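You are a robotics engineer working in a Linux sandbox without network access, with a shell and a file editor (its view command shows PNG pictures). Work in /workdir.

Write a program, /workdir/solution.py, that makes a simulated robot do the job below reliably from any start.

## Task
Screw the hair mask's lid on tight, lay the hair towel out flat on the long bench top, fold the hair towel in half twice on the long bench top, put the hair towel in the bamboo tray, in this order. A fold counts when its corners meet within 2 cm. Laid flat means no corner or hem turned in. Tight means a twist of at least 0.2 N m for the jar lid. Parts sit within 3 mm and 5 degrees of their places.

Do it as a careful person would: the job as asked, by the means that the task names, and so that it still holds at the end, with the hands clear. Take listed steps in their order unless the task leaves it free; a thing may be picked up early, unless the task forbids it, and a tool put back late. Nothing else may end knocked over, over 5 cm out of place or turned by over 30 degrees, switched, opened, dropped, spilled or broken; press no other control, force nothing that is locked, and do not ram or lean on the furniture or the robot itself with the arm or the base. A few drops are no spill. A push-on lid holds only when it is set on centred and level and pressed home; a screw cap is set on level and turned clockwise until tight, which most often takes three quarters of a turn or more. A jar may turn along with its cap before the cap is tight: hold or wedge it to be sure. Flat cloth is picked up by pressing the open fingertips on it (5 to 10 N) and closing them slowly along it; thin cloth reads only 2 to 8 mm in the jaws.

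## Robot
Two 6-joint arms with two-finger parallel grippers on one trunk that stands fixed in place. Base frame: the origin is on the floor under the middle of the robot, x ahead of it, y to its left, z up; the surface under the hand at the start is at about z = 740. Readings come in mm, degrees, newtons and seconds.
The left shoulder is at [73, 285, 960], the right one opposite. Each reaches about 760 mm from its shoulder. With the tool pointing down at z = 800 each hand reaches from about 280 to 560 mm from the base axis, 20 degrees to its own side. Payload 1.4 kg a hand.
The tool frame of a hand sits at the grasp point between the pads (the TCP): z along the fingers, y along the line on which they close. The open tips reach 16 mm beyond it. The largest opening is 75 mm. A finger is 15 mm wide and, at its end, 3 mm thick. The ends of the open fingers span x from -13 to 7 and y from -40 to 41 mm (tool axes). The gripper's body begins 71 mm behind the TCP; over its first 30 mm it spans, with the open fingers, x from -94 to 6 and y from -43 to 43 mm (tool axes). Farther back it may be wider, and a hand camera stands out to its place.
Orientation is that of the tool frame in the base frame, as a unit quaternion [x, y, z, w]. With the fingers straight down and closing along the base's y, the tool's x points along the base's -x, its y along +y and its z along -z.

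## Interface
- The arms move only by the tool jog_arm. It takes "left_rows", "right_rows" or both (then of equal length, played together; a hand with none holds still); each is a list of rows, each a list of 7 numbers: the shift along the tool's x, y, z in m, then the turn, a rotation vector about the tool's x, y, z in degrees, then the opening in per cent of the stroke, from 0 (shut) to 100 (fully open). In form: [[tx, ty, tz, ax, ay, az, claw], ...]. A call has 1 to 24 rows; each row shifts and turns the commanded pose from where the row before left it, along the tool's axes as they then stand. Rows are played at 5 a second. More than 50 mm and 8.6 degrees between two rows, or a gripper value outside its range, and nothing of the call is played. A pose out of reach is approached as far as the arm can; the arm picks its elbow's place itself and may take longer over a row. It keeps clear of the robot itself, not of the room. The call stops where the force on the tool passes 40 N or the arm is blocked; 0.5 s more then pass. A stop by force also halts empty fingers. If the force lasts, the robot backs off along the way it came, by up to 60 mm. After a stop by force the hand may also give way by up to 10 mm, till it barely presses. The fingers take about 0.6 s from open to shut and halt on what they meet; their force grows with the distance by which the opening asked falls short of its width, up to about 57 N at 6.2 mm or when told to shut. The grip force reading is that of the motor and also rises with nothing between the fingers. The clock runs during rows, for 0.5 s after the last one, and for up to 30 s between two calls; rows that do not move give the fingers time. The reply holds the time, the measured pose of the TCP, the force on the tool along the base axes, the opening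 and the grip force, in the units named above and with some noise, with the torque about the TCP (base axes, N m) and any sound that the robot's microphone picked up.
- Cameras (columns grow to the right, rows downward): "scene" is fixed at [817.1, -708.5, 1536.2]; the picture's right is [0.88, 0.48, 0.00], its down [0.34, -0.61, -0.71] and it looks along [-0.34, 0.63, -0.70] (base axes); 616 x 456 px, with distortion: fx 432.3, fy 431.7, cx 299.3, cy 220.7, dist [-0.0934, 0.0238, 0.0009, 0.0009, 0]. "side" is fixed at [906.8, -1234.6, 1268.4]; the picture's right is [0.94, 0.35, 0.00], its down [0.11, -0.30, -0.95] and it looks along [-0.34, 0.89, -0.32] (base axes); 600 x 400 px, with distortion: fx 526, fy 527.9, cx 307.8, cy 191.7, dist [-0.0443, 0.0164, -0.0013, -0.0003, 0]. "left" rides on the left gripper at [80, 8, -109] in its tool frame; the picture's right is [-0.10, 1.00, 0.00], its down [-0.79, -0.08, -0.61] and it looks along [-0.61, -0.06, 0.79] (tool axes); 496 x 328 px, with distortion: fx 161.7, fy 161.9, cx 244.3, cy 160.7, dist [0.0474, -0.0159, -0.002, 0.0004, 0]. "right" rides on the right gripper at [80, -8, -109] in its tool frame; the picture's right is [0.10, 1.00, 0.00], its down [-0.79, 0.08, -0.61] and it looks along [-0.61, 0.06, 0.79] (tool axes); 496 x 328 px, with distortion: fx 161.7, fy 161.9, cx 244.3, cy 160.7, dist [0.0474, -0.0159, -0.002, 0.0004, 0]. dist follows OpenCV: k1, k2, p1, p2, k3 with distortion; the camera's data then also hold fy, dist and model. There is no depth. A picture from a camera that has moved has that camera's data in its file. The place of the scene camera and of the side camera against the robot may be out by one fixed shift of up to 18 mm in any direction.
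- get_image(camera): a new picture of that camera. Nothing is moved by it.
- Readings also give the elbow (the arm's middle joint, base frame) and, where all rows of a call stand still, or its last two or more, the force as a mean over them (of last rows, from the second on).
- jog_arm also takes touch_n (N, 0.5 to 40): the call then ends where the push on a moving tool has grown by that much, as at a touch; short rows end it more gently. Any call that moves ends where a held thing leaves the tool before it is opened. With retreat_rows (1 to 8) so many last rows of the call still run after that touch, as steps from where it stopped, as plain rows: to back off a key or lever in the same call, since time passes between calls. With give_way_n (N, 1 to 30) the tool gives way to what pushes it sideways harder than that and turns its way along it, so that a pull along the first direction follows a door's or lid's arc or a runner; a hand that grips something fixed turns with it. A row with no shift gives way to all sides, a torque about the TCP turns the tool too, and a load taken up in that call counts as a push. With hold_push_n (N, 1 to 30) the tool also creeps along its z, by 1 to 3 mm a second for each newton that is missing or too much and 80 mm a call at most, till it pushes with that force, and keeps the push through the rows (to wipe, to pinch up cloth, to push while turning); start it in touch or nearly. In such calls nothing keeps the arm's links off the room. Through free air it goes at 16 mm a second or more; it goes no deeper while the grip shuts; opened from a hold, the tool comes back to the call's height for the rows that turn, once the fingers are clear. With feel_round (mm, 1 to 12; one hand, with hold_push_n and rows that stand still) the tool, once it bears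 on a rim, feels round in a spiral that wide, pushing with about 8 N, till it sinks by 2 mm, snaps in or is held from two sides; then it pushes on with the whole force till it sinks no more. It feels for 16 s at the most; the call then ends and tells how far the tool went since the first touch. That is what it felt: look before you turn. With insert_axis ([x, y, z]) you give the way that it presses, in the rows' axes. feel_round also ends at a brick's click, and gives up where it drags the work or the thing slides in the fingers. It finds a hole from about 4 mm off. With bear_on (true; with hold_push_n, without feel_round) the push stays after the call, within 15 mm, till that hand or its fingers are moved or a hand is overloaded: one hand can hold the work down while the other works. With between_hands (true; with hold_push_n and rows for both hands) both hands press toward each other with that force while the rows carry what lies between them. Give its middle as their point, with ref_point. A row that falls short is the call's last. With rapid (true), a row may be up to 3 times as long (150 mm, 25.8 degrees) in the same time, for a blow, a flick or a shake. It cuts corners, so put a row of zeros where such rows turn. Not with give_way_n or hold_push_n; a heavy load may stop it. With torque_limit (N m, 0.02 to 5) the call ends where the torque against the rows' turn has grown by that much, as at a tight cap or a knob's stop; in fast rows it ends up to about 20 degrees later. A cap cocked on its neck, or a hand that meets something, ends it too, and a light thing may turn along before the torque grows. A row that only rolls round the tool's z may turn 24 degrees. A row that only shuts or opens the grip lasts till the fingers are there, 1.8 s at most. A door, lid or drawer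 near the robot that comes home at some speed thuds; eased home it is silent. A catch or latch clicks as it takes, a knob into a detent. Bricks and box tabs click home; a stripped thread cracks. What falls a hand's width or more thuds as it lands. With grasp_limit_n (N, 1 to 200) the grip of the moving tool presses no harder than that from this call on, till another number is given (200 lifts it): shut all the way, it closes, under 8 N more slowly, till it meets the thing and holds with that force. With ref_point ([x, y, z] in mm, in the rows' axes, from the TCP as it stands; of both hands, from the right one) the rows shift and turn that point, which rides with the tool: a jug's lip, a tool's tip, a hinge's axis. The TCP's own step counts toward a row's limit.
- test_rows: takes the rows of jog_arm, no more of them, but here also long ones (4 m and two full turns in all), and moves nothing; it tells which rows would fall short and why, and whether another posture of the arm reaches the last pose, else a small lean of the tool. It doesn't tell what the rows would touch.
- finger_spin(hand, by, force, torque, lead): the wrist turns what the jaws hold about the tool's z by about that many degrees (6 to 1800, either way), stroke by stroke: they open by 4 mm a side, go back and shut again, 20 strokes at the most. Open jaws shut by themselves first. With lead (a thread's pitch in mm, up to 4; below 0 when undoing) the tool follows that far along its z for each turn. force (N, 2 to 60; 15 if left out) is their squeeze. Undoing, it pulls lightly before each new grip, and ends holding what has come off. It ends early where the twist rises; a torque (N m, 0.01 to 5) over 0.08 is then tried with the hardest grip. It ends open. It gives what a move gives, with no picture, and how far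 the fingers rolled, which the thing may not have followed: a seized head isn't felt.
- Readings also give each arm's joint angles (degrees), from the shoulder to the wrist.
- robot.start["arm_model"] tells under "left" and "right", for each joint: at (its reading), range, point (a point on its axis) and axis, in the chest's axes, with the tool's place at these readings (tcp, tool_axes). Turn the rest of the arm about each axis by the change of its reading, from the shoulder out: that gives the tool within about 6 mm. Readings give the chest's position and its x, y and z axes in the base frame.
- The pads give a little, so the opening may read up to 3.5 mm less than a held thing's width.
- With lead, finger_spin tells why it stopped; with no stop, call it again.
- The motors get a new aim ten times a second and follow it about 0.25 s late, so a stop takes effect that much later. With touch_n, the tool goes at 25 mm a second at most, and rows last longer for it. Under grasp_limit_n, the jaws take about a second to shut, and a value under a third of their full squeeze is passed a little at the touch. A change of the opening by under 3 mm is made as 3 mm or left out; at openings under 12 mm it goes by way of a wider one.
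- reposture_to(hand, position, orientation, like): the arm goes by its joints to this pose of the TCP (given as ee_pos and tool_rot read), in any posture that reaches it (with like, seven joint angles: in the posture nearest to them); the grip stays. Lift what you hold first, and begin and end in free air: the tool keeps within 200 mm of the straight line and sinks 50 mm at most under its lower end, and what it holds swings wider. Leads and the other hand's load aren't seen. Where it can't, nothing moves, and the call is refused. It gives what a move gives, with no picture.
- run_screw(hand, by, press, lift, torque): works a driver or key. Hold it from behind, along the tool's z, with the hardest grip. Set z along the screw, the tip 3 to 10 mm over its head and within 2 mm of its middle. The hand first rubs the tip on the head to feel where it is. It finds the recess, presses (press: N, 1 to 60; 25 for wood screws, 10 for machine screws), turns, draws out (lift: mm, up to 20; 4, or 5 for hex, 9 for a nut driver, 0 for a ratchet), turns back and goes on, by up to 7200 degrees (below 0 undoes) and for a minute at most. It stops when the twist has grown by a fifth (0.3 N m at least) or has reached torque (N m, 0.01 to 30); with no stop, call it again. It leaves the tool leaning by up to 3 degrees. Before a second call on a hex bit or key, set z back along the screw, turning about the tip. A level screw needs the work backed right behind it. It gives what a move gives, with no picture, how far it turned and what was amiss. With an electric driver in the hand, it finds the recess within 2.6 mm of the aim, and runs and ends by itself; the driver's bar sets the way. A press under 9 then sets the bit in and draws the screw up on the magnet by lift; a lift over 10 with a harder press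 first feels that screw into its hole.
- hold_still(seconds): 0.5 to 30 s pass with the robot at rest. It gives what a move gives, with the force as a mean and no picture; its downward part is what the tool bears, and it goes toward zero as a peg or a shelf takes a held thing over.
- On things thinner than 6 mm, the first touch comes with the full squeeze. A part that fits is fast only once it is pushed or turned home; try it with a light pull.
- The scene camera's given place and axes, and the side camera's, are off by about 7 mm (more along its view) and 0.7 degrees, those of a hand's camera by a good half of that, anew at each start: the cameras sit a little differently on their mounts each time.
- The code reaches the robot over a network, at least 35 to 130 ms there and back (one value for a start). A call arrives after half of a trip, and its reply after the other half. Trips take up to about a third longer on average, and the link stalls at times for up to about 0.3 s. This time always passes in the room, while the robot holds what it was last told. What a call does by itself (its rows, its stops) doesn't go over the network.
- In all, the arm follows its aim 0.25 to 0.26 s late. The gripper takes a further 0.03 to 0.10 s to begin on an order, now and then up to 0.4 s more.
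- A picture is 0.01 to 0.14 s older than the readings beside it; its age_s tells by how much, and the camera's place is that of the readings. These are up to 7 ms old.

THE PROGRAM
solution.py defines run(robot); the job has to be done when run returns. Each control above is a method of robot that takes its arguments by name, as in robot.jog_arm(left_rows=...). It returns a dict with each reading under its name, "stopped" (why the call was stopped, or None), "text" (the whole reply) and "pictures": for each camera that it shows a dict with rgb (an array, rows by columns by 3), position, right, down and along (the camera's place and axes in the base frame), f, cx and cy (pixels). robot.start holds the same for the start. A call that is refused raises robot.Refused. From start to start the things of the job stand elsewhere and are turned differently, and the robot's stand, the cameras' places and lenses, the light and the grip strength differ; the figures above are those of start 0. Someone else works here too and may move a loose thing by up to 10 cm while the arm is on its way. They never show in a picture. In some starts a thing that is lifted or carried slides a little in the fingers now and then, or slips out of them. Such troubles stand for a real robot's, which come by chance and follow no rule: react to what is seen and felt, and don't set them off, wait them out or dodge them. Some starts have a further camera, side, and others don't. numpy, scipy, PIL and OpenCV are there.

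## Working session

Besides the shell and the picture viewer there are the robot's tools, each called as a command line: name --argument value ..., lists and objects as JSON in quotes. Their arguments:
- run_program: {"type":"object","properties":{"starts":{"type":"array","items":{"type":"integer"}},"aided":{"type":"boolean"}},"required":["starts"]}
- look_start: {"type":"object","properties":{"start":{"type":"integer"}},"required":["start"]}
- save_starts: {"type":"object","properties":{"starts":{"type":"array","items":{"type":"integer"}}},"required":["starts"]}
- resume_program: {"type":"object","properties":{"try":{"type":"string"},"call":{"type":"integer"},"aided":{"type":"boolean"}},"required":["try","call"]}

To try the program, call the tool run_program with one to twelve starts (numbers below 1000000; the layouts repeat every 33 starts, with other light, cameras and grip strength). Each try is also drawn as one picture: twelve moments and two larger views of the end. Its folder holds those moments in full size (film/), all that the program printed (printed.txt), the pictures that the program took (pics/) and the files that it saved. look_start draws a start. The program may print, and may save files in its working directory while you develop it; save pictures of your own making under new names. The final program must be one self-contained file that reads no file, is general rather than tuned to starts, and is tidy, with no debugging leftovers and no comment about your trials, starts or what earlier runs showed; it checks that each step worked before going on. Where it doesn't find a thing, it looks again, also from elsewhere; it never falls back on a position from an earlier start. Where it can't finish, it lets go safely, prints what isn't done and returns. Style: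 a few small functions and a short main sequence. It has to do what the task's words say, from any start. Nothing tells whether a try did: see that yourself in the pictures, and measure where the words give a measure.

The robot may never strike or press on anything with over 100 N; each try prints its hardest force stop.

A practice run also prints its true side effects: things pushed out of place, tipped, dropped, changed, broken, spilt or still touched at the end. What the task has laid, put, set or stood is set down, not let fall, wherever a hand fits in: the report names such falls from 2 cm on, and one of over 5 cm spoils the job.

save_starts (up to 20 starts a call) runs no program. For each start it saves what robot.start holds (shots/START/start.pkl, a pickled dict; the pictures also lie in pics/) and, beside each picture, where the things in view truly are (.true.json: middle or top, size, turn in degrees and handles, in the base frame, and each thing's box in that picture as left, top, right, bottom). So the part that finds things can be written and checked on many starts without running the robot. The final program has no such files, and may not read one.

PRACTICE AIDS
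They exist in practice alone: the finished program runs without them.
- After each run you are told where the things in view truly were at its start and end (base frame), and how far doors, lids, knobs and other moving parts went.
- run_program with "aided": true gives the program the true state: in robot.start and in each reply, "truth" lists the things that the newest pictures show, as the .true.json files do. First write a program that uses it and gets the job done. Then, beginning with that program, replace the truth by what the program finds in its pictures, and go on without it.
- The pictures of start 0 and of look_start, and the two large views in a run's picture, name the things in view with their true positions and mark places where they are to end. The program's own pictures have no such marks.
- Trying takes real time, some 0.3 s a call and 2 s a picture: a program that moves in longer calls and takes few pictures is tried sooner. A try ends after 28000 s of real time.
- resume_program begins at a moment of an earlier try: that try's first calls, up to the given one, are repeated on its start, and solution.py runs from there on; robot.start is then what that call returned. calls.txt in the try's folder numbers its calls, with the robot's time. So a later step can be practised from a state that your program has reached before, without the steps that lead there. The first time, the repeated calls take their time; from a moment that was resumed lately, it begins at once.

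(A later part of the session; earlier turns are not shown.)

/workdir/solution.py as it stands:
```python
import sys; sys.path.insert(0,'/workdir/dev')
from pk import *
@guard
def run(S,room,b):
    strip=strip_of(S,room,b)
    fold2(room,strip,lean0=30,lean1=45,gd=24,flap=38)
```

```bash
cd /workdir/dev; cat src/e_towel.py
```

```text
# ----------------------------------------------------------------- the towel

WIDTH, LENGTH = 262.0, 436.0
HELD = WIDTH / 2 - 9
JAWS = 44.0
REACH = 650.0
PINCH_PUSH = 7.0


def find_site(room):
    """Where the towel can lie flat with its corners in reach: x of the shape points away."""
    centres, best = grid([450, 0], 420, 7)[35:85].reshape(-1, 3), (np.inf, None)
    things = (room.tray.outline(12)[0], 22), (room.board.outline(12)[0], 12), (room.places[CLOSED][None], 90)
    for yaw in range(-30, 61, 5):
        towel = Shape([0, 0], yaw, (WIDTH, LENGTH))
        margins = [towel.outside(points - centres[:, None]).min(1) - gap for points, gap in things]
        margins.append(-25 - room.bench.outside(centres[:, None] + towel.outline(4)[0]).max(1))
        cost = abs(yaw) / 3 + sum(12 * np.maximum(-margin, 0) + np.maximum(20 - margin, 0) for margin in margins)
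        for arm in room.body.arms:
            near, far, wrist = ((centres + towel.point([x, 180 * arm.sign]) - arm.base)[:, :2]
                                for x in (-HELD, HELD, HELD - 170))
            cost += np.maximum(norm(far) - 520, 0) / 2 + 10 * np.maximum(norm(wrist) - 485, 0)
            cost += 4 * np.maximum(220 - near[:, 0], 0) + 4 * np.maximum(295 - norm(near), 0) + norm(wrist) / 50
        if cost.min() < best[0]:
            best = cost.min(), Shape(centres[cost.argmin()], yaw, (WIDTH, LENGTH))
    return best[1]


def cloth(picture, points):
    """A vote that is 1 on the towel and -1 off it."""
    return np.clip((TOWEL_TINT / 2 - 0.01 - picture.tints(points)) / 0.06, -1, 1)


class Patch:
    """The towel as pictures show it from above, within a square."""

    def __init__(self, room, pictures, centre, half, height=5.0):
        self.grid = grid(centre, half, 2, height)
        self.votes = blend(pictures, self.grid, cloth, 0.002)
        blue = ((self.votes > 0) & (room.bench.outside(self.grid) < 0)).astype(np.uint8)
        blue = cv2.morphologyEx(blue, cv2.MORPH_OPEN, np.ones((2, 2), np.uint8))
        blue[:-1, :-1] = blue[1:, 1:]
        _, labels, stats, _ = cv2.connectedComponentsWithStats(blue)
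        large = np.flatnonzero(stats[1:, cv2.CC_STAT_AREA] > 100) + 1
        self.mask = np.isin(labels, large)
        self.points = self.grid[self.mask]

    def tip(self, direction):
        """The point that sticks out farthest in this direction."""
        if not len(self.points):
            raise Trouble('the towel is not where it was laid')
        return self.points[(self.points @ direction).argmax()]

    def around(self, point, radius):
        return self.points[norm(self.points - point) < radius]

    def footing(self, arm, yaw, direction):
        """The farthest place in this direction where the arm's open jaws, across the yaw, both stand on cloth."""
        jaws = Shape([0, 0], yaw, (18, JAWS + 10)).outside(grid([0, 0], 36, 2)) < 0
        places = self.grid[cv2.filter2D(self.mask * 1.0, -1, jaws / jaws.sum()) > 0.97]
        places = places[norm((places - arm.base)[:, :2]) < REACH]
        if not len(places):
            raise Trouble('the towel is not where it was laid')
        return places[(places @ direction).argmax()]


def view(arm, point, height=130.0):
    """The pose from which the hand's camera has this point in the middle of its free view."""
    for pitch in range(0, 66, 3):
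        back, _, up = turn(1, -pitch) @ [-83, 0, 125]
        ahead = back + (height + up) * np.tan(np.radians(pitch + 12))
        tip = at(point - ahead * unit(flat(point - arm.base)), height)
        if arm.reaches(tip, arm.posed(tip, pitch)):
            break
    return arm.pose(tip, pitch)


def find_end(room, arm, guess, direction):
    """A place for a pinch just inside the towel's farthest tip in this direction, or None."""
    for _ in range(5):
        arm.grip = 56
        room.body.move({arm: view(arm, guess)})
        patch = Patch(room, [room.look(arm.name)], guess, 200)
        if not len(patch.points):
            return None
        tip = patch.tip(direction)
        last, guess = guess, patch.around(tip, 50).mean(0)
        log('end',arm.name,tip[:2],guess[:2],NEAR(tip))
        if norm(flat(guess - last)) < 20:
            return guess
    return None


def least_tilt(arm, point, yaw, drift=0):
    """How far the hand must tilt to come down on the point, and drift from it, with its jaws across the yaw."""
    places = at(point, 0), at(point, 45), at(point + drift, 0)
    return next((tilt for tilt in range(46) if all(arm.reaches(p, leaning(yaw, tilt)) for p in places)), np.inf)


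def level_jaws(arm, point, yaw, drift=0):
    """The tool's axes for a pinch, with the jaws as nearly across the yaw as the arm allows."""
    for turned in sorted(range(-90, 91, 10), key=abs):
        tilt = least_tilt(arm, point, yaw + turned, drift)
        if tilt < np.inf:
            return leaning(yaw + turned, tilt)
    raise Trouble('the %s hand cannot reach the towel' % arm.name)


def over(arm, place, height, share=0):
    """The pose for a pinch at a place: (point, yaw, drift). The drift is the hand's way while it closes."""
    point, _, drift = place
    tool = level_jaws(arm, *place)
    return at(point + share * drift, height + 8 * np.sin(np.radians(tilt_of(tool)))), tool


def touch(body, places, opening):
    """Press the open fingertips on the cloth."""
    for arm in places:
        arm.grip = opening
    body.move({arm: [over(arm, place, 40), over(arm, place, 14)] for arm, place in places.items()}, speed=130)
    body.settle(places, 2.5)
    body.move({arm: over(arm, place, 2) for arm, place in places.items()}, speed=25)
    body.press(places, PINCH_PUSH)


def gather(body, places):
    """Close the pressing fingertips along the cloth. True if all hands hold it."""
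    body.move({arm: over(arm, place, 3, 1) for arm, place in places.items()}, push=PINCH_PUSH, opening=0, rows=8)
    body.press(places, PINCH_PUSH)
    log('pinch',[(a.name,a.gap,round(tilt_of(a.tool))) for a in places])
    return all(map(has_cloth, places))


def pinch(body, places, opening):
    touch(body, places, opening)
    return gather(body, places)


def has_cloth(arm):
    return arm.grip == 0 and 1.5 < arm.gap < 30


def carry(body, routes, speed=120):
    """Move hands that hold the towel, and make sure that they still do."""
    if not body.move(routes, speed, smooth=True):
        raise Trouble('a hand met something')
    if not all(map(has_cloth, routes)):
        raise Trouble('the towel slipped out of the fingers')


def release(body, drifts, opening):
    """Open the fingers while they press lightly, which spreads the pinched cloth, and rise."""
    body.press(drifts, 3)
    body.move({arm: arm.shifted(drift) for arm, drift in drifts.items()}, push=3, opening=opening, rows=6)
    body.move({arm: arm.shifted(55 * UP) for arm in drifts}, speed=140)


def grab_end(room, arm, guess, direction, inset=0):
    """Pinch the towel at its farthest tip in this direction, or this much farther in."""
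    for attempt in range(3):
        guess = find_end(room, arm, guess, direction)
        if guess is None:
            break
        point = guess - (inset + 8 * attempt) * direction
        if pinch(room.body, {arm: (point, bearing(point - arm.base), np.zeros(3))}, 52 + 8 * attempt):
            return
        release(room.body, {arm: np.zeros(3)}, 52)
    raise Trouble('the towel could not be pinched')


def lay_tail(room, arm):
    """Let the towel hang from one hand, then draw it down so that its lowest corner trails.

    Returns the tip of that corner, as the other hand sees it.
    """
    body, site, other = room.body, room.site, room.body.other(arm)
    x = site.centre[0] - 20
    y = arm.sign * max(arm.sign * site.centre[1] - 160, 300 - np.sqrt(650 ** 2 - (x - 60) ** 2))
    start = arm.goal()[0]
    rise = [arm.pose(at(start, 200), 25), arm.pose(at((start + at([x, y], 0)) / 2, 470), 70)]
    carry(body, {arm: rise + [arm.pose(at([x, y], 530), 75)]}, 240)
    TW('hang')
    body.move({arm: [arm.pose(at([x, y + arm.sign * along], height), pitch)
                     for along, height, pitch in ((40, 480, 65), (280, 250, 40), (520, 65, 15))]}, smooth=True)
    TW('tail')
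    middle = at([x, y + 80 * arm.sign], 0)
    body.move({other: view(other, middle, 220)})
    return Patch(room, [room.look(other.name)], middle, 300).tip(heading(90 * other.sign))


def facing(arm, point, yaw, tilt=0):
    """The hand with its jaws across this yaw; near the bench both fingertips are at one height."""
    if point[2] < BENCH_Z + 60:
        return arm.pose(point, tilt, yaw=yaw)
    return arm.pose(point, tilt, np.clip(wrap(yaw - bearing(point - arm.base)), -100, 100))


def both(body, site, half, *stops):
    """Routes for hands that hold a line 2 * half long across the site: stops are (x, height, tilt)."""
    return {arm: [facing(arm, at(site.point([x, half * arm.sign]), height), site.yaw, tilt)
                  for x, height, tilt in stops] for arm in body.arms}


def stretch(body, site, stop):
    """Lift the cloth and draw the hands apart till it is taut. Returns half their distance."""
    half = norm(flat(body.left.tip - body.right.tip)) / 2 - 10
    carry(body, {arm: [arm.shifted(40 * UP)] + route for arm, route in both(body, site, half, stop).items()}, 200)
    while half < 260:
        half += 12
        body.move(both(body, site, half, stop), speed=60)
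        taut = norm(body.left.tip - body.right.tip) / 2
        if half - taut > 10:
            break
    return taut


def clear_line(room, half, x):
    """The site, moved along its length till hands that let go at x, half out from its middle, miss the tray."""
    site = room.site
    side = np.sign((room.tray.centre - site.centre) @ site.axes[:, 1])
    shift = next((s for s in range(0, 60, 5) if room.tray.outside(site.point([x, side * (half + JAWS - s)])) > 22), 60)
    if shift: log('   clear shift',shift)
    return Shape(site.point([0, -side * shift]), site.yaw)


def hold_diagonal(room, folded):
    """Get two opposite corners into the hands: the lowest point of a hanging towel is a corner.

    A folded towel is first taken well inside its edges, where only its top layer is caught.
    """
    body = room.body
    way = unit(flat(body.left.base - room.heap.centre))
    tip = room.heap.centre + 120 * way
    for hanging in range(5):
        holder = room.nearest(tip)
        taker = body.other(holder)
        body.move({taker: parked(taker)})
        grab_end(room, holder, tip - 30 * way, way, 25 * (folded and not hanging))
        tip, way = lay_tail(room, holder), heading(90 * taker.sign)
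        log('tip',tip[:2],NEAR(tip),'apart %.0f'%norm(flat(tip - holder.tip)))
        if hanging and norm(flat(tip - holder.tip)) > 400:
            return grab_end(room, taker, tip - 30 * way, way)
        body.set_grip({holder: 56}, 3)
        body.move({holder: holder.shifted(80 * UP)})
    raise Trouble('the towel does not hang open')


def lay_flaps(room):
    """Stretch the diagonal and lay it down, with the two other corners trailing outward."""
    body = room.body
    half = stretch(body, room.site, (100, 290, 35))
    TW('diagonal')
    line = clear_line(room, half, -108)
    body.move(both(body, line, half, (140, 215, 30), (-10, 80, 15), (-108, 14, 5)), smooth=True, speed=160)
    release(body, {arm: np.zeros(3) for arm in body.arms}, 52)
    TW('flaps')


def hem_signs(picture, points):
    """Where a hem shows that runs along the second index: as an outline, or as a thin shadow."""
    def beside(plane, steps):
        return np.roll(plane, steps, 0), np.roll(plane, -steps, 0)

    rgb = picture.colours(picture.pixels(points))
    on, light = (cv2.blur(np.nan_to_num(plane).astype(np.float32), (15, 1))
                 for plane in (cloth(picture, points), np.log(rgb.sum(-1) + 10)))
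    inner, outer = beside(on, 4)
    shadow = (np.minimum(*beside(light, 3)) - light) / 0.03 - 0.4
    return np.clip(np.where(outer > 0.5, shadow, -outer), 0, 1) * (inner > 0.5)


def find_hem(pictures, site, side):
    """The long hem that lies on top and faces this side (1 is far), and how much of it shows."""
    lattice, best = grid([0, 0], 330, 2)[70:-70, :, :2] * [side, 1], (-1, None)
    for turned in range(-44, 45, 4):
        points = Shape(site.centre, site.yaw + turned, height=6).point(lattice)
        signs = np.max([hem_signs(picture, points) for picture in pictures], 0)
        near = cv2.blur(cv2.dilate(signs, np.ones((9, 1))), (1, 5))
        score = cv2.blur(near, (int(LENGTH / 2), 1), borderType=cv2.BORDER_CONSTANT)
        if score.max() > best[0]:
            best = score.max(), Shape(points.reshape(-1, 3)[score.argmax()], site.yaw + turned)
    return best


def lay_edge(room, side):
    """Brush the hanging towel's free edge onto the bench and draw the held edge to this side."""
    body = room.body
    half = min(stretch(body, room.site, (-150 * side, 300, 5)), LENGTH / 2)
    TW('edge')
    line = clear_line(room, half, side * HELD)
    stops = (-150, 262, 5), (-140, 225, 5), (-45, 125, 5), (65, 40, 5), (HELD, 9, 5)
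    body.move(both(body, line, half, *[(side * x, *rest) for x, *rest in stops]), smooth=True, speed=160)
    release(body, {arm: line.axes[:, 1] * arm.sign * JAWS / 2 for arm in body.arms}, JAWS)
    TW('released')


def boxed(points, yaw):
    """The smallest rectangle round the points, with its yaw as near to this one as can be."""
    centre, size, turned = cv2.minAreaRect(points[:, :2].astype(np.float32))
    quarters = round((yaw - turned) / 90)
    return Shape(centre, turned + 90 * quarters, size[::-1] if quarters % 2 else size)


def outline(room, pictures, expected):
    """The rectangle that the towel fills, and the depth of the deepest dent in it."""
    patch = Patch(room, pictures, expected.centre, expected.size[1] / 2 + 160)
    if not len(patch.points):
        raise Trouble('the towel is not where it was laid')
    box = boxed(patch.points, expected.yaw)
    missing = cv2.distanceTransform(1 - patch.mask.astype(np.uint8), cv2.DIST_L2, 5) * 2
    return box, missing[box.outside(patch.grid) < 0].max()


def bluntness(room, picture, box, key):
    """How much of the tip is missing at the corner key = (far or near, left or right)."""
    patch = Patch(room, [picture], box.point(key * box.size / 2), 160, 4)
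    if not len(patch.points):
        return np.inf
    near = patch.around(patch.tip(box.axes @ key), 100)
    square = boxed(near, box.yaw)
    return norm((near - square.point(key * (square.size + 2) / 2))[:, :2]).min()


class Sheet:
    """The towel as it lies, seen from above each of its corners."""

    def __init__(self, room, expected, first=1):
        body, pictures = room.body, {}
        for side in first, -first:
            body.move({arm: view(arm, expected.point([side, arm.sign] * expected.size / 2 * [0.65, 0.8]), 170)
                       for arm in body.arms})
            pictures.update({(side, arm.sign): room.look(arm.name) for arm in body.arms})
        self.pictures = list(pictures.values())
        self.box, dent = outline(room, self.pictures, expected)
        blunt = max(bluntness(room, picture, self.box, key) for key, picture in pictures.items())
        self.flat = dent < 28 and blunt < 10 and all(self.box.size > [WIDTH - 8, LENGTH - 18])
        log('sheet',self.flat,self.box.centre[:2],'%.1f'%self.box.yaw,self.box.size,'dent %.0f blunt %.0f'%(dent,blunt)); TW('   ')


def hem_ends(room, hem, side):
    """For each hand, the place for a pinch at its end of the hem, as seen from right above."""
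    body, frame = room.body, hem.axes * [side, 1]
    places = {arm: hem.centre + frame @ [-9, (LENGTH / 2 - 27) * arm.sign] for arm in body.arms}
    for _ in range(3):
        body.move({arm: view(arm, places[arm], 120) for arm in body.arms})
        last, places = places, {
            arm: Patch(room, [room.look(arm.name)], places[arm], 130).footing(arm, hem.yaw, frame @ [0.7, arm.sign])
            for arm in body.arms}
        for arm in body.arms: log('hem end',arm.name,places[arm][:2],NEAR(places[arm]))
        if max(norm(flat(places[arm] - last[arm])) for arm in body.arms) < 25:
            break
    return places


def inward(arm, hem):
    """The way a hand goes while it closes, so that its inner finger stands still."""
    return -JAWS / 2 * arm.sign * hem.axes[:, 1]


def take_hem(room, hem, side):
    """Grip both ends of a long hem. True if both hands hold."""
    places = hem_ends(room, hem, side)
    return pinch(room.body, {arm: (place, hem.yaw, inward(arm, hem)) for arm, place in places.items()}, JAWS)


def lay_flat(room, folded):
    """Open the towel, then lift it by its top hem and lay it out, from either side in turn, till it is flat."""
    hold_diagonal(room, folded)
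    lay_flaps(room)
    side = 1
    for _ in range(9):
        sheet = Sheet(room, room.site, -side)
        if sheet.flat:
            return sheet.box
        score, hem = find_hem(sheet.pictures, room.site, side)
        log('hem %.2f'%score,hem.yaw-room.site.yaw)
        if score < 0.6:
            break
        if take_hem(room, hem, side):
            lay_edge(room, side)
            side = -side
        else:
            release(room.body, {arm: -inward(arm, hem) for arm in room.body.arms}, JAWS)
    raise Trouble('the towel does not come to lie flat')
```

```bash
cd /workdir/dev; cat src/a_core.py
```

```text
"""Screw the hair mask's lid on, lay the towel flat, fold it twice and put it in the tray.

Lengths are in mm and angles in degrees, in the robot's base frame.
"""
import itertools
import re

import cv2
import numpy as np
from scipy.ndimage import map_coordinates
from scipy.optimize import least_squares
from scipy.spatial.transform import Rotation

BENCH_Z = 740.0
UP = np.array([0.0, 0.0, 1.0])


class Trouble(Exception):
    """A step cannot be carried out."""


# ------------------------------------------------------------------ geometry

def turn(axis, degrees):
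    """Rotation matrix about the x (0), y (1) or z (2) axis."""
    c, s = np.cos(np.radians(degrees)), np.sin(np.radians(degrees))
    i, j = (axis + 1) % 3, (axis + 2) % 3
    m = np.eye(3)
    m[i, i], m[i, j], m[j, i], m[j, j] = c, -s, s, c
    return m


def rotation(vector):
    return Rotation.from_rotvec(vector, degrees=True).as_matrix()


def rotation_vector(matrix):
    return Rotation.from_matrix(matrix).as_rotvec(degrees=True)


def norm(v):
    return np.linalg.norm(v, axis=-1)


def unit(v):
    return v / np.maximum(norm(v), 1e-9)[..., None]


def bearing(v):
    return np.degrees(np.arctan2(v[1], v[0]))


def heading(degrees):
    return turn(2, degrees)[:, 0]


def wrap(degrees, period=360):
    return (degrees + period / 2) % period - period / 2


def at(point, height):
    """The point at this height over the bench."""
    return np.array([point[0], point[1], BENCH_Z + height])


def flat(v):
    return np.array([v[0], v[1], 0.0])


# ---------------------------------------------------------------- kinematics

DOWN = np.diag([-1.0, 1.0, -1.0])
SHOULDER, UPPER_ARM, FOREARM, WRIST, ELBOW_BEND = 20.0, 264.0, 252.3, 73.9, 13.76
TOOL = np.array([44.0, 0.0, 166.4])
TIP = np.array([-3.0, 0.0, 16.0])
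LOW = np.array([-140, -85, 24, -86, -84, -115])
HIGH = np.array([140, 112, 168, 86, 84, 115])
STIFFNESS = np.array([80, 80, 80, 10, 10, 10])
FRICTION = np.array([0.2, 0.55, 0.35, 0.25, 0.1, 0.33])


def wrist_turn(pitch, side, roll):
    return turn(1, -pitch) @ turn(0, side) @ turn(2, roll) @ DOWN


def chain(base, q):
    """Places and axes of the six joints, then the fingertips' place and the tool's axes."""
    plane = turn(2, q[0])
    shoulder = base + plane[:, 0] * SHOULDER
    elbow = shoulder + plane @ turn(1, q[1])[:, 2] * UPPER_ARM
    wrist = elbow + plane @ turn(1, q[1] + q[2] - ELBOW_BEND)[:, 2] * FOREARM
    link = plane @ turn(1, q[1] + q[2] + q[3] - 180)
    centre = wrist - link[:, 2] * WRIST
    tool = link @ wrist_turn(0, q[4], q[5])
    places = np.array([base, shoulder, elbow, wrist, centre, centre])
    axes = np.array([UP, plane[:, 1], plane[:, 1], plane[:, 1], link[:, 0], -tool[:, 2]])
    return places, axes, centre + tool @ (TOOL + TIP), tool


def inverse(base, tip, tool):
    """Joint angles that put the fingertips there; beyond the reach the elbow is straight."""
    centre = tip - tool @ (TOOL + TIP) - base
    swing = bearing(centre)
    local = turn(2, -swing) @ tool
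    side = np.degrees(np.arcsin(np.clip(local[1, 2], -1, 1)))
    pitch = np.degrees(np.arctan2(local[0, 2], -local[2, 2]))
    roll = bearing(wrist_turn(pitch, side, 0).T @ local @ [1, 0, 0] * [1, -1, 0])
    out = norm(centre[:2]) - SHOULDER - WRIST * np.sin(np.radians(pitch))
    up = centre[2] + WRIST * np.cos(np.radians(pitch))
    cosine = (out ** 2 + up ** 2 - UPPER_ARM ** 2 - FOREARM ** 2) / (2 * UPPER_ARM * FOREARM)
    bend = np.arccos(np.clip(cosine, -1, 1))
    lean = np.degrees(np.arctan2(out, up)
                      - np.arctan2(FOREARM * np.sin(bend), UPPER_ARM + FOREARM * np.cos(bend)))
    elbow = np.degrees(bend) + ELBOW_BEND
    return np.array([swing, lean, elbow, 180 - pitch - lean - elbow, side, roll])


def leaning(yaw, tilt):
    """The tool pointing down and toward yaw, with both fingertips at one height."""
    return turn(2, yaw) @ turn(1, -tilt) @ DOWN


def yaw_of(tool):
    return bearing(tool[:, 1]) - 90


def tilt_of(tool):
    return np.degrees(np.arccos(np.clip(-tool[2, 2], -1, 1)))


class Arm:
    """One arm. Its poses are those of the point between the fingertips, as they truly are."""

    def __init__(self, name):
        self.name = name
        self.sign = 1 if name == 'left' else -1
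        self.base = np.array([60.0, 300.0 * self.sign, 960.0])
        self.offset = np.zeros(6)
        self.grip = 75.0
        self.load = None

    def read(self, reply):
        tool = Rotation.from_quat(reply[self.name + '_tool_rot']).as_matrix()
        self.read_pose = np.array(reply[self.name + '_ee_pos']), tool
        self.q = inverse(self.base, self.read_pose[0] + tool @ TIP, tool) + self.offset
        self.tip, self.tool = chain(self.base, self.q)[2:]
        self.gap = reply[self.name + '_finger_gap']
        self.force = np.array(reply[self.name + '_contact_force'])
        self.torque = np.array(reply[self.name + '_wrist_torque'])

    def rest(self):
        """Take the measured pose as the commanded one."""
        self.sent, self.aim, self.trim = self.read_pose, self.q, np.zeros(6)

    def goal(self):
        return chain(self.base, self.aim)[2:]

    def leeway(self, q):
        """Degrees to the nearest joint limit."""
        return min((q - self.offset - LOW).min(), (HIGH - q + self.offset).min())

    def reaches(self, tip, tool, margin=2.0):
        return self.leeway(inverse(self.base, tip, tool)) > margin

    def pose(self, tip, pitch=0, roll=0, yaw=None, lift=0, side=0):
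        """The pose with the pitch nearest to the one asked that is in reach, also when lifted."""
        for tilt in sorted(range(-20, 130), key=lambda other: abs(other - pitch)):
            tool = self.posed(tip, tilt, side, roll) if yaw is None else leaning(yaw, tilt)
            if self.reaches(tip, tool) and (not lift or self.reaches(tip + lift * UP, tool)):
                return tip, tool
        raise Trouble('the %s hand cannot reach %s' % (self.name, tip.round()))

    def shifted(self, shift):
        """The aim moved by this much, with the wrist as it is where the reach allows."""
        return self.pose(self.goal()[0] + shift, round(180 - self.aim[1:4].sum()), self.aim[5], side=self.aim[4])

    def posed(self, tip, pitch, side=0.0, roll=0.0):
        """The tool's axes for wrist angles given against the arm's own plane."""
        wrist = wrist_turn(pitch, side, roll)
        way = (tip - self.base)[:2]
        skew = np.clip((wrist @ (TOOL + TIP))[1] / norm(way), -1, 1)
        return turn(2, bearing(way) - np.degrees(np.arcsin(skew))) @ wrist

    def line(self, start, end, shares):
        """Joint angles along the straight line between two postures."""
        tips = [chain(self.base, q)[2] for q in (start, end)]
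        wrists = [np.array([180 - q[1:4].sum(), q[4], q[5]]) for q in (start, end)]
        path = []
        for share in shares:
            tip = tips[0] + share * (tips[1] - tips[0])
            wrist = wrists[0] + share * (wrists[1] - wrists[0])
            for extra in range(0, 60, 2):
                q = inverse(self.base, tip, self.posed(tip, *(wrist + [extra, 0, 0])))
                if self.leeway(q) > min(0, self.leeway(start), self.leeway(end)) - 0.5:
                    break
            else:
                q = start + share * (end - start)
            path.append(q)
        return path

    def pushing(self, q, force):
        """How far the soft joints must be told beyond q to push with this force."""
        places, axes, tip, _ = chain(self.base, q)
        torques = np.cross(axes, (tip - places) / 1000) @ force
        return np.degrees(torques / STIFFNESS)

    def row(self, q, grip):
        """The row that takes the commanded pose to these joint angles."""
        tip, tool = chain(self.base, np.clip(q - self.offset, LOW - 2, HIGH + 2))[2:]
        place, (last_place, last_tool) = tip - tool @ TIP, self.sent
        shift, spin = last_tool.T @ (place - last_place), rotation_vector(last_tool.T @ tool)
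        shift, spin = shift / max(1, norm(shift) / 49.5), spin / max(1, norm(spin) / 8.5)
        self.sent = last_place + last_tool @ shift, last_tool @ rotation(spin)
        return [*map(float, shift / 1000), *map(float, spin), float(np.clip(grip / 0.75, 0, 100))]


# -------------------------------------------------------------------- motion

# After a move this fast (mm/s) the soft arms get two more rows to stop swaying.
BRISK = 120.0


class Body:
    """Both arms, moved together."""

    def __init__(self, robot):
        self.robot = robot
        self.left, self.right = self.arms = Arm('left'), Arm('right')
        self.update(robot.start)
        for arm in self.arms:
            arm.rest()
            arm.grip = arm.gap if arm.gap > 15 else 0.0

    def other(self, arm):
        return self.left if arm is self.right else self.right

    def update(self, reply):
        self.reply = reply
        for arm in self.arms:
            arm.read(reply)

    def play(self, paths, **options):
        """Run lists of (joint angles, opening), one for each arm. True if nothing stopped it."""
        first = setbacks = 0
        while first < len(next(iter(paths.values()))):
            steps = {arm: [(arm.row(*step), arm.sent) for step in path[first:first + 24]]
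                     for arm, path in paths.items()}
            self.update(self.robot.jog_arm(**options, **{
                arm.name + '_rows': [row for row, _ in steps[arm]] for arm in paths}))
            why = self.reply['stopped']
            short = dict(re.findall(r'(\w+) hand out of reach[^:]*: row (\d+)', self.reply['text']))
            if why and 'left the tool' not in why:
                for arm in paths:
                    arm.rest()
                return False
            done = 24
            if why or short:
                # Thin cloth can read as lost while it is held, so the rest is played too.
                done = int(re.search(r'row (\d+)', why).group(1) if why else min(short.values(), key=int))
                setbacks += 1
                for arm in paths:
                    arm.sent = arm.read_pose if why or arm.name in short else steps[arm][done - 1][1]
            if setbacks > 8:
                for arm in paths:
                    arm.rest()
                raise Trouble('the arms cannot follow their way')
            first += max(1, done - bool(why))
        return True

    def allows(self, arm, tip, tool):
        """Whether the arm keeps clear of the robot itself in this pose."""
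        tip, tool = chain(arm.base, inverse(arm.base, tip, tool) - arm.offset)[2:]
        place, axes = arm.sent
        row = [*axes.T @ (tip - tool @ TIP - place) / 1000, *rotation_vector(axes.T @ tool), 100]
        return 'would meet' not in self.robot.test_rows(**{arm.name + '_rows': [list(map(float, row))]})['text']

    def move(self, routes, speed=200.0, smooth=False, push=0.0, spin=37.5, opening=None, rows=1, **options):
        """Take each arm along its route: a pose (tip, tool or None), or a list of poses."""
        legs = {}
        for arm, route in routes.items():
            stops = [arm.aim]
            for tip, tool in route if isinstance(route, list) else [route]:
                tool = chain(arm.base, stops[-1])[3] if tool is None else tool
                stops.append(inverse(arm.base, tip, tool))
                if arm.leeway(stops[-1]) < -3:
                    raise Trouble('the %s hand cannot reach %s' % (arm.name, tip.round()))
            legs[arm] = list(zip(stops, stops[1:]))
        lengths = np.max([[self.rows_needed(arm, *leg, speed, spin) for leg in legs[arm]]
                          for arm in legs], axis=0) + 1e-6
        count = max(rows, int(np.ceil(lengths.sum() * (1.5 if smooth else 1))))
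        times = np.arange(1, count + 1) / count
        if smooth:
            times = times ** 2 * (3 - 2 * times)
        progress = np.interp(times * lengths.sum(), np.r_[0, lengths.cumsum()],
                             np.arange(len(lengths) + 1))
        paths = {}
        for arm in legs:
            paths[arm] = []
            grips = np.linspace(arm.grip, arm.grip if opening is None else opening, count + 1)[1:]
            for along, arm.grip in zip(progress, grips):
                leg = min(int(along), len(lengths) - 1)
                q = arm.line(*legs[arm][leg], [along - leg])[0]
                moving = abs(q - arm.aim) > 0.03
                arm.trim = np.where(moving, FRICTION * np.sign(q - arm.aim), arm.trim)
                arm.aim = q
                paths[arm].append((q + arm.trim + arm.pushing(q, -push * UP), arm.grip))
            if speed >= BRISK and not options:
                paths[arm] += 2 * paths[arm][-1:]
        return self.play(paths, **options)

    @staticmethod
    def rows_needed(arm, start, end, speed, spin):
        poses = [chain(arm.base, q)[2:] for q in arm.line(start, end, np.linspace(0, 1, 5))]
        angle = 4 * max(norm(rotation_vector(a[1].T @ b[1])) for a, b in zip(poses, poses[1:]))
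        return 5 * max(norm(poses[-1][0] - poses[0][0]) / speed, angle / spin)

    def settle(self, arms, within=1.5):
        """Creep on against the joints' friction till the readings agree with the aim."""
        for _ in range(4):
            late = [arm for arm in arms if norm(arm.goal()[0] - arm.tip) > within]
            if not late:
                return
            for arm in late:
                miss = arm.aim - arm.q
                held = arm.trim + miss
                loose = FRICTION * np.sign(miss) * 0.8
                fresh = np.where(held * miss > loose * miss, held, loose)
                arm.trim = np.clip(np.where(abs(miss) > 0.08, fresh, arm.trim), -1.5, 1.5)
            self.play({arm: [(arm.aim + arm.trim, arm.grip)] for arm in late})

    def set_grip(self, openings, rows=1, push=0.0, **options):
        """Open or shut the fingers over so many rows, pushing down with this force."""
        paths = {}
        for arm, opening in openings.items():
            q = arm.aim + arm.trim + arm.pushing(arm.aim, -push * UP)
            paths[arm] = [(q, g) for g in np.linspace(arm.grip, opening, rows + 1)[1:]]
            arm.grip = opening
        return self.play(paths, **options)

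    def press(self, arms, force):
        """Bear down with this force, without any other motion."""
        self.set_grip({arm: arm.grip for arm in arms}, 2, force)

    def wait(self, seconds):
        self.update(self.robot.hold_still(seconds=seconds))
```

```bash
cd /workdir; for r in 046 047 052 053; do echo == $r; ls runs | grep ^$r; grep -v sway runs/${r}_start*/log.txt | cut -c1-220 | tail -25; done
```

```text
== 046
046_start13
    start [4] (70,219,3) (54,214,9) (65,-215,9) (59,-218,5) top 22.0 tips [  1.  -9. 123.  21.]
  end right -61 73 hem -217
    down [13] (70,219,3) (54,214,9) (65,-215,9) (58,-218,5) top 22.0 tips [   5. -204.    5.   60.]
    straddled [17] (72,206,3) (56,201,9) (61,-217,24) (50,-221,6) top 28.0 tips [  10. -190.    6.    8.]
  dest -62 70 hem 207 inside 64 tilt 10
    up [20] (72,206,3) (56,201,9) (69,35,154) (57,25,139) top 157.0 tips [ 14.  54. 133.   8.]
    over [25] (77,209,3) (61,205,9) (62,156,42) (52,145,29) top 57.0 tips [  8. 171.  24.   8.]
    risen [27] (76,202,3) (60,199,9) (64,206,15) (57,197,21) top 38.0 tips [  8. 169.  77.  50.]
CHECK the second fold [144.1 230.4] dent 12 at [5.7 2.1] 0.6
    the second fold [29] (66,101,3) (50,99,9) (55,105,15) (48,96,21) top 38.0 tips
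    PAIRS 01 17 23 13 | 03 26 12 10 | all 26 open 0.27
    low [32] (66,101,3) (50,99,9) (55,105,15) (48,96,21) top 38.0 tips [ 31. 139.  30.  75.]
ERROR try: job(*boot(robot)) File "solution.py", line 8, in run File "/workdir/dev/src/a_core.py", line 281, in move dv.Trouble: the left hand cannot reach [517. -20. 810.]
== 047
047_start13
    the first fold [7] (70,219,3) (54,214,9) (65,-215,9) (59,-218,5) top 22.0 tips [  3. 178. 155.  22.] [   9. -191.  152.   21.]
    PAIRS 01 17 23 7 | 03 437 12 429 | all 437 open 0.51
  end right -67 68 hem -216
    down [13] (75,219,3) (59,215,9) (61,-214,9) (53,-217,5) top 22.0 tips [  -2. -200.    5.   60.]
    straddled [17] (77,201,3) (59,197,9) (42,-216,32) (42,-208,10) top 42.0 tips [   3. -192.    6.    7.]
  dest -59 74 hem 204 inside 65 tilt 8
    up [19] (77,201,3) (59,197,9) (55,42,158) (52,40,135) top 160.0 tips [  9.  52. 131.   6.]
    over [24] (84,201,3) (68,198,9) (52,160,53) (49,152,33) top 56.0 tips [  9. 168.  25.   6.]
    risen [26] (86,203,3) (69,201,8) (68,208,14) (57,189,21) top 48.0 tips [  7. 198.  79.  50.]
CHECK after the second fold [146.  233.4] dent 17 at [ 7.  10.2] -4.1
    after the second fold [28] (77,108,3) (60,106,8) (60,113,14) (49,94,21) top 48.0 tips
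    PAIRS 01 17 23 22 | 03 31 12 7 | all 31 open 0.26
tray err [-9.5  4.3 -0. ] was [-1.7 10.2  0. ]
  end left -81 51 hem 97
  end left -80 52 hem 98
    down [40] (63,102,3) (46,99,8) (45,106,14) (35,86,26) top 45.0 tips [-11.  78.   4.  74.]
    straddled [44] (50,81,4) (41,71,18) (43,71,26) (28,72,53) top 55.0 tips [-12.  49.  12.  12.]
    up [45] (57,39,224) (45,32,239) (47,34,247) (31,34,274) top 274.0 tips [ -7.  12. 235.  12.]
tray err [-4.1 11.3 -1.4] was [-9.5  4.3 -0. ]
    above [48] (57,-87,235) (51,-102,247) (59,-110,260) (37,-121,278) top 278.0 tips [  11. -128.  235.   11.]
    over [53] (46,99,18) (42,83,32) (50,77,47) (26,72,68) top 68.0 tips [-1. 59. 22. 11.]
tray err [-8.5  5.9  0.3] was [-4.1 11.3 -1.4]
CHECK in the tray [149.1 231.9] dent 12 at [-4. 10.] 7.3
    in the tray [56] (59,117,8) (43,123,12) (46,127,17) (37,113,27) top 49.0 tips [ -2.   2. 200.  70.]
    PAIRS 01 17 23 17 | 03 23 12 5 | all 23 open 0.26
== 052
052_start13
    straddled [19] (62,209,4) (67,212,18) (61,-208,14) (66,-206,6) top 38.0 tips [ 12. 188.   2.   9.]
    leaned [20] (63,155,45) (66,168,44) (61,-208,14) (66,-206,6) top 73.0 tips [ 15. 152.  61.   7.]
0 73.98339063224729
    dragged [21] (60,182,42) (63,196,41) (61,-208,14) (66,-206,6) top 69.0 tips [ 14. 180.  59.   7.]
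    low [22] (62,216,3) (64,227,14) (64,-198,14) (69,-195,6) top 41.0 tips [ 14. 201.  13.   7.]
    free [24] (67,238,3) (73,236,7) (64,-198,14) (69,-195,6) top 19.0 tips [ 15. 226.  69.  60.]
  strip end left -68 67 hem 232 width 135
  strip end right -61 71 hem -199 width 132
    the first fold [27] (67,238,3) (73,236,7) (64,-198,14) (69,-195,6) top 19.0 tips [  4. 181. 149.  60.] [  12. -188.  144.   22.]
    PAIRS 01 7 23 6 | 03 433 12 435 | all 436 open 0.52
  end right -65 72 hem -217
    touch [36] (65,221,3) (72,220,7) (58,-215,14) (63,-212,6) top 19.0 tips [  19. -205.    7.   60.]
    down [37] (65,221,3) (72,220,7) (58,-215,14) (63,-212,6) top 19.0 tips [  18. -206.    6.   60.]
    straddled [42] (67,205,3) (75,201,6) (53,-207,27) (46,-214,12) top 33.0 tips [  22. -189.    7.    6.]
  plan right tilt 18 drag 40 inside 49
  dest -57 77 hem 227
    up [44] (69,225,3) (75,220,5) (53,54,152) (44,36,140) top 157.0 tips [ 19.  54. 128.   4.]
  dest -57 79 hem 227
    up [46] (69,225,3) (75,220,5) (63,128,112) (54,110,101) top 122.0 tips [ 30. 129.  89.   4.]
    over [51] (70,235,3) (76,230,5) (67,197,48) (52,185,43) top 71.0 tips [ 34. 196.  25.   4.]
    open [53] (70,232,3) (76,228,4) (74,223,32) (72,214,30) top 42.0 tips [ 36. 198.  21.  50.]
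    risen [54] (70,233,3) (76,228,5) (75,232,17) (74,215,26) top 42.0 tips [ 34. 217.  79.  50.]
CHECK after the second fold [150.  231.8] dent 13 at [ 1.4 12.7] -2.4
    after the second fold [56] (56,115,3) (62,109,5) (61,114,17) (60,97,26) top 42.0 tips [-25.  -8. 193.  50.]
    PAIRS 01 8 23 17 | 03 19 12 4 | all 19 open 0.27
== 053
053_start13
    leaned [20] (62,165,38) (66,179,38) (60,-209,14) (66,-207,6) top 66.0 tips [ 16. 164.  54.   7.]
0 77.05128622363414
    dragged [21] (59,219,36) (62,232,35) (65,-176,14) (70,-175,6) top 62.0 tips [ 14. 219.  52.   7.]
    low [22] (61,237,6) (64,245,18) (65,-174,14) (71,-172,6) top 45.0 tips [ 16. 217.  14.   7.]
    free [24] (66,260,3) (74,259,8) (65,-175,14) (71,-172,6) top 19.0 tips [ 16. 242.  67.  60.]
  strip end left -69 66 hem 255 width 135
  strip end right -59 72 hem -174 width 131
    the first fold [27] (66,260,3) (74,259,8) (65,-175,14) (71,-172,6) top 19.0 tips [  3. 181. 147.  60.] [  14. -185.  143.   22.]
    PAIRS 01 8 23 6 | 03 432 12 434 | all 435 open 0.51
  end right -64 72 hem -215
    touch [36] (66,219,3) (74,218,8) (59,-215,14) (63,-213,6) top 19.0 tips [  20. -205.    6.   60.]
    down [37] (66,219,3) (74,218,8) (59,-215,14) (63,-213,6) top 19.0 tips [  20. -205.    5.   60.]
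   STOP 41 stopped in row 4 (right hand): the held thing left the tool; the commanded pose 
    straddled [43] (68,205,3) (76,202,7) (56,-197,14) (50,-206,3) top 40.0 tips [  25. -184.    8.    5.]
  plan right tilt 15 drag 80 inside 47
  dest -56 79 hem 228
    up [45] (70,226,3) (78,222,7) (49,49,138) (41,38,135) top 165.0 tips [ 17.  57. 131.   5.]
  dest -56 81 hem 228
    up [47] (70,226,3) (78,222,7) (63,121,98) (55,112,95) top 123.0 tips [ 30. 130.  90.   5.]
    over [52] (75,235,3) (82,232,7) (69,187,33) (60,180,35) top 56.0 tips [ 36. 195.  25.   5.]
    open [54] (74,234,3) (81,231,7) (72,223,45) (63,211,41) top 45.0 tips [ 35. 195.  22.  50.]
    risen [55] (74,234,3) (82,232,7) (76,239,20) (69,220,25) top 38.0 tips [ 32. 216.  69.  50.]
CHECK after the second fold [147.6 234. ] dent 11 at [ 2.6 13.7] -1.4
    after the second fold [57] (59,114,3) (67,113,7) (60,119,20) (53,100,25) top 38.0 tips [-29.  -5. 196.  50.]
    PAIRS 01 8 23 20 | 03 15 12 9 | all 20 open 0.27
```

```bash
cd /workdir; for d in $(grep -l midfold runs/*/solution.py); do r=$(dirname $d); echo == $r; tail -n +3 $d | cut -c1-200; grep -v sway $r/log.txt | cut -c1-200 | tail -22; done
```

```text
== runs/084_start13
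@guard
def run(S,room,b):
    box=midfold(S,room,strip_of(S,room,b)); state(S,box,'midfold')
  strip end left -77 58 hem 212 width 134
  strip end right -65 66 hem -222 width 131
    the first fold [8] (58,219,3) (66,214,6) (60,-218,13) (64,-215,5) top 23.0 tips [  8. 182. 145.  22.] [   8. -190.  147.   22.]
    PAIRS 01 9 23 6 | 03 433 12 432 | all 436 open 0.51
strip [ 483.8 -146.6  740. ] 12.814512726347232
    before [9] (66,222,3) (73,218,6) (59,-214,13) (64,-211,5) top 23.0 tips [ 15. 187. 145.  22.]
pinch [('left', 7.2, 41)]
    pinched [14] (64,201,3) (70,196,6) (55,-205,14) (61,-202,6) top 33.0 tips [-1. -5. 11.  7.]
    up [15] (68,-137,5) (77,-126,19) (97,-157,39) (71,-153,9) top 234.0 tips [   4. -136.  226.    6.]
lean [-47.  -10.3   0.9]
    touched [18] (63,-119,3) (79,-72,6) (87,-103,13) (65,-126,8) top 177.0 tips [  1. -31. 166.   6.]
    over [24] (51,-58,3) (73,-14,6) (76,-45,13) (51,-64,8) top 39.0 tips [  1. 148.  25.   6.]
box [152.9 263.9] [ -0.5 -22.1] 1.466581824739194
    laid [28] (49,-92,3) (72,-49,6) (74,-80,13) (49,-99,8) top 35.0 tips [-31.  78. 200.  30.]
## midfold along [-12.  31. -19.  -0.] lat [-12.  11. -12.  13.] z [ 3.  6.  8. 13.] | pairs 49 all 55
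== runs/085_start13
@guard
def run(S,room,b):
    box=midfold(S,room,strip_of(S,room,b)); state(S,box,'midfold')
  strip end left -76 58 hem 212 width 134
  strip end right -65 66 hem -222 width 131
    the first fold [8] (58,219,3) (66,214,6) (60,-218,13) (64,-215,5) top 23.0 tips [  8. 182. 145.  22.] [  10. -190.  145.   22.]
    PAIRS 01 9 23 6 | 03 433 12 432 | all 436 open 0.51
strip [ 483.8 -146.6  740. ] 12.814512726347232
    before [9] (66,222,3) (73,218,6) (59,-214,13) (64,-211,5) top 23.0 tips [ 15. 187. 145.  22.]
pinch [('left', 8.8, 41)]
    pinched [15] (65,197,3) (70,192,6) (55,-211,14) (61,-208,6) top 32.0 tips [ 0. -6. 11.  9.]
    up [17] (56,-174,30) (60,-166,42) (93,-192,63) (78,-185,37) top 257.0 tips [   4. -169.  255.    7.]
lean [-61.  -13.5   0.7]
    touched [20] (49,-113,3) (53,-91,3) (81,-98,10) (67,-115,5) top 182.0 tips [ -1. -39. 177.   7.]
    over [26] (31,-60,3) (40,-39,3) (60,-56,16) (46,-67,10) top 39.0 tips [  1. 149.  23.   7.]
box [161.2 259.3] [-10.7 -24. ] -3.7242360082075834
    laid [30] (47,-88,3) (56,-67,3) (77,-83,15) (63,-95,10) top 31.0 tips [-29.  76. 200.  30.]
## midfold along [ -5.  16. -12.   0.] lat [-14.  -5.   2.  17.] z [ 3.  3. 10. 15.] | pairs 27 all 31
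```

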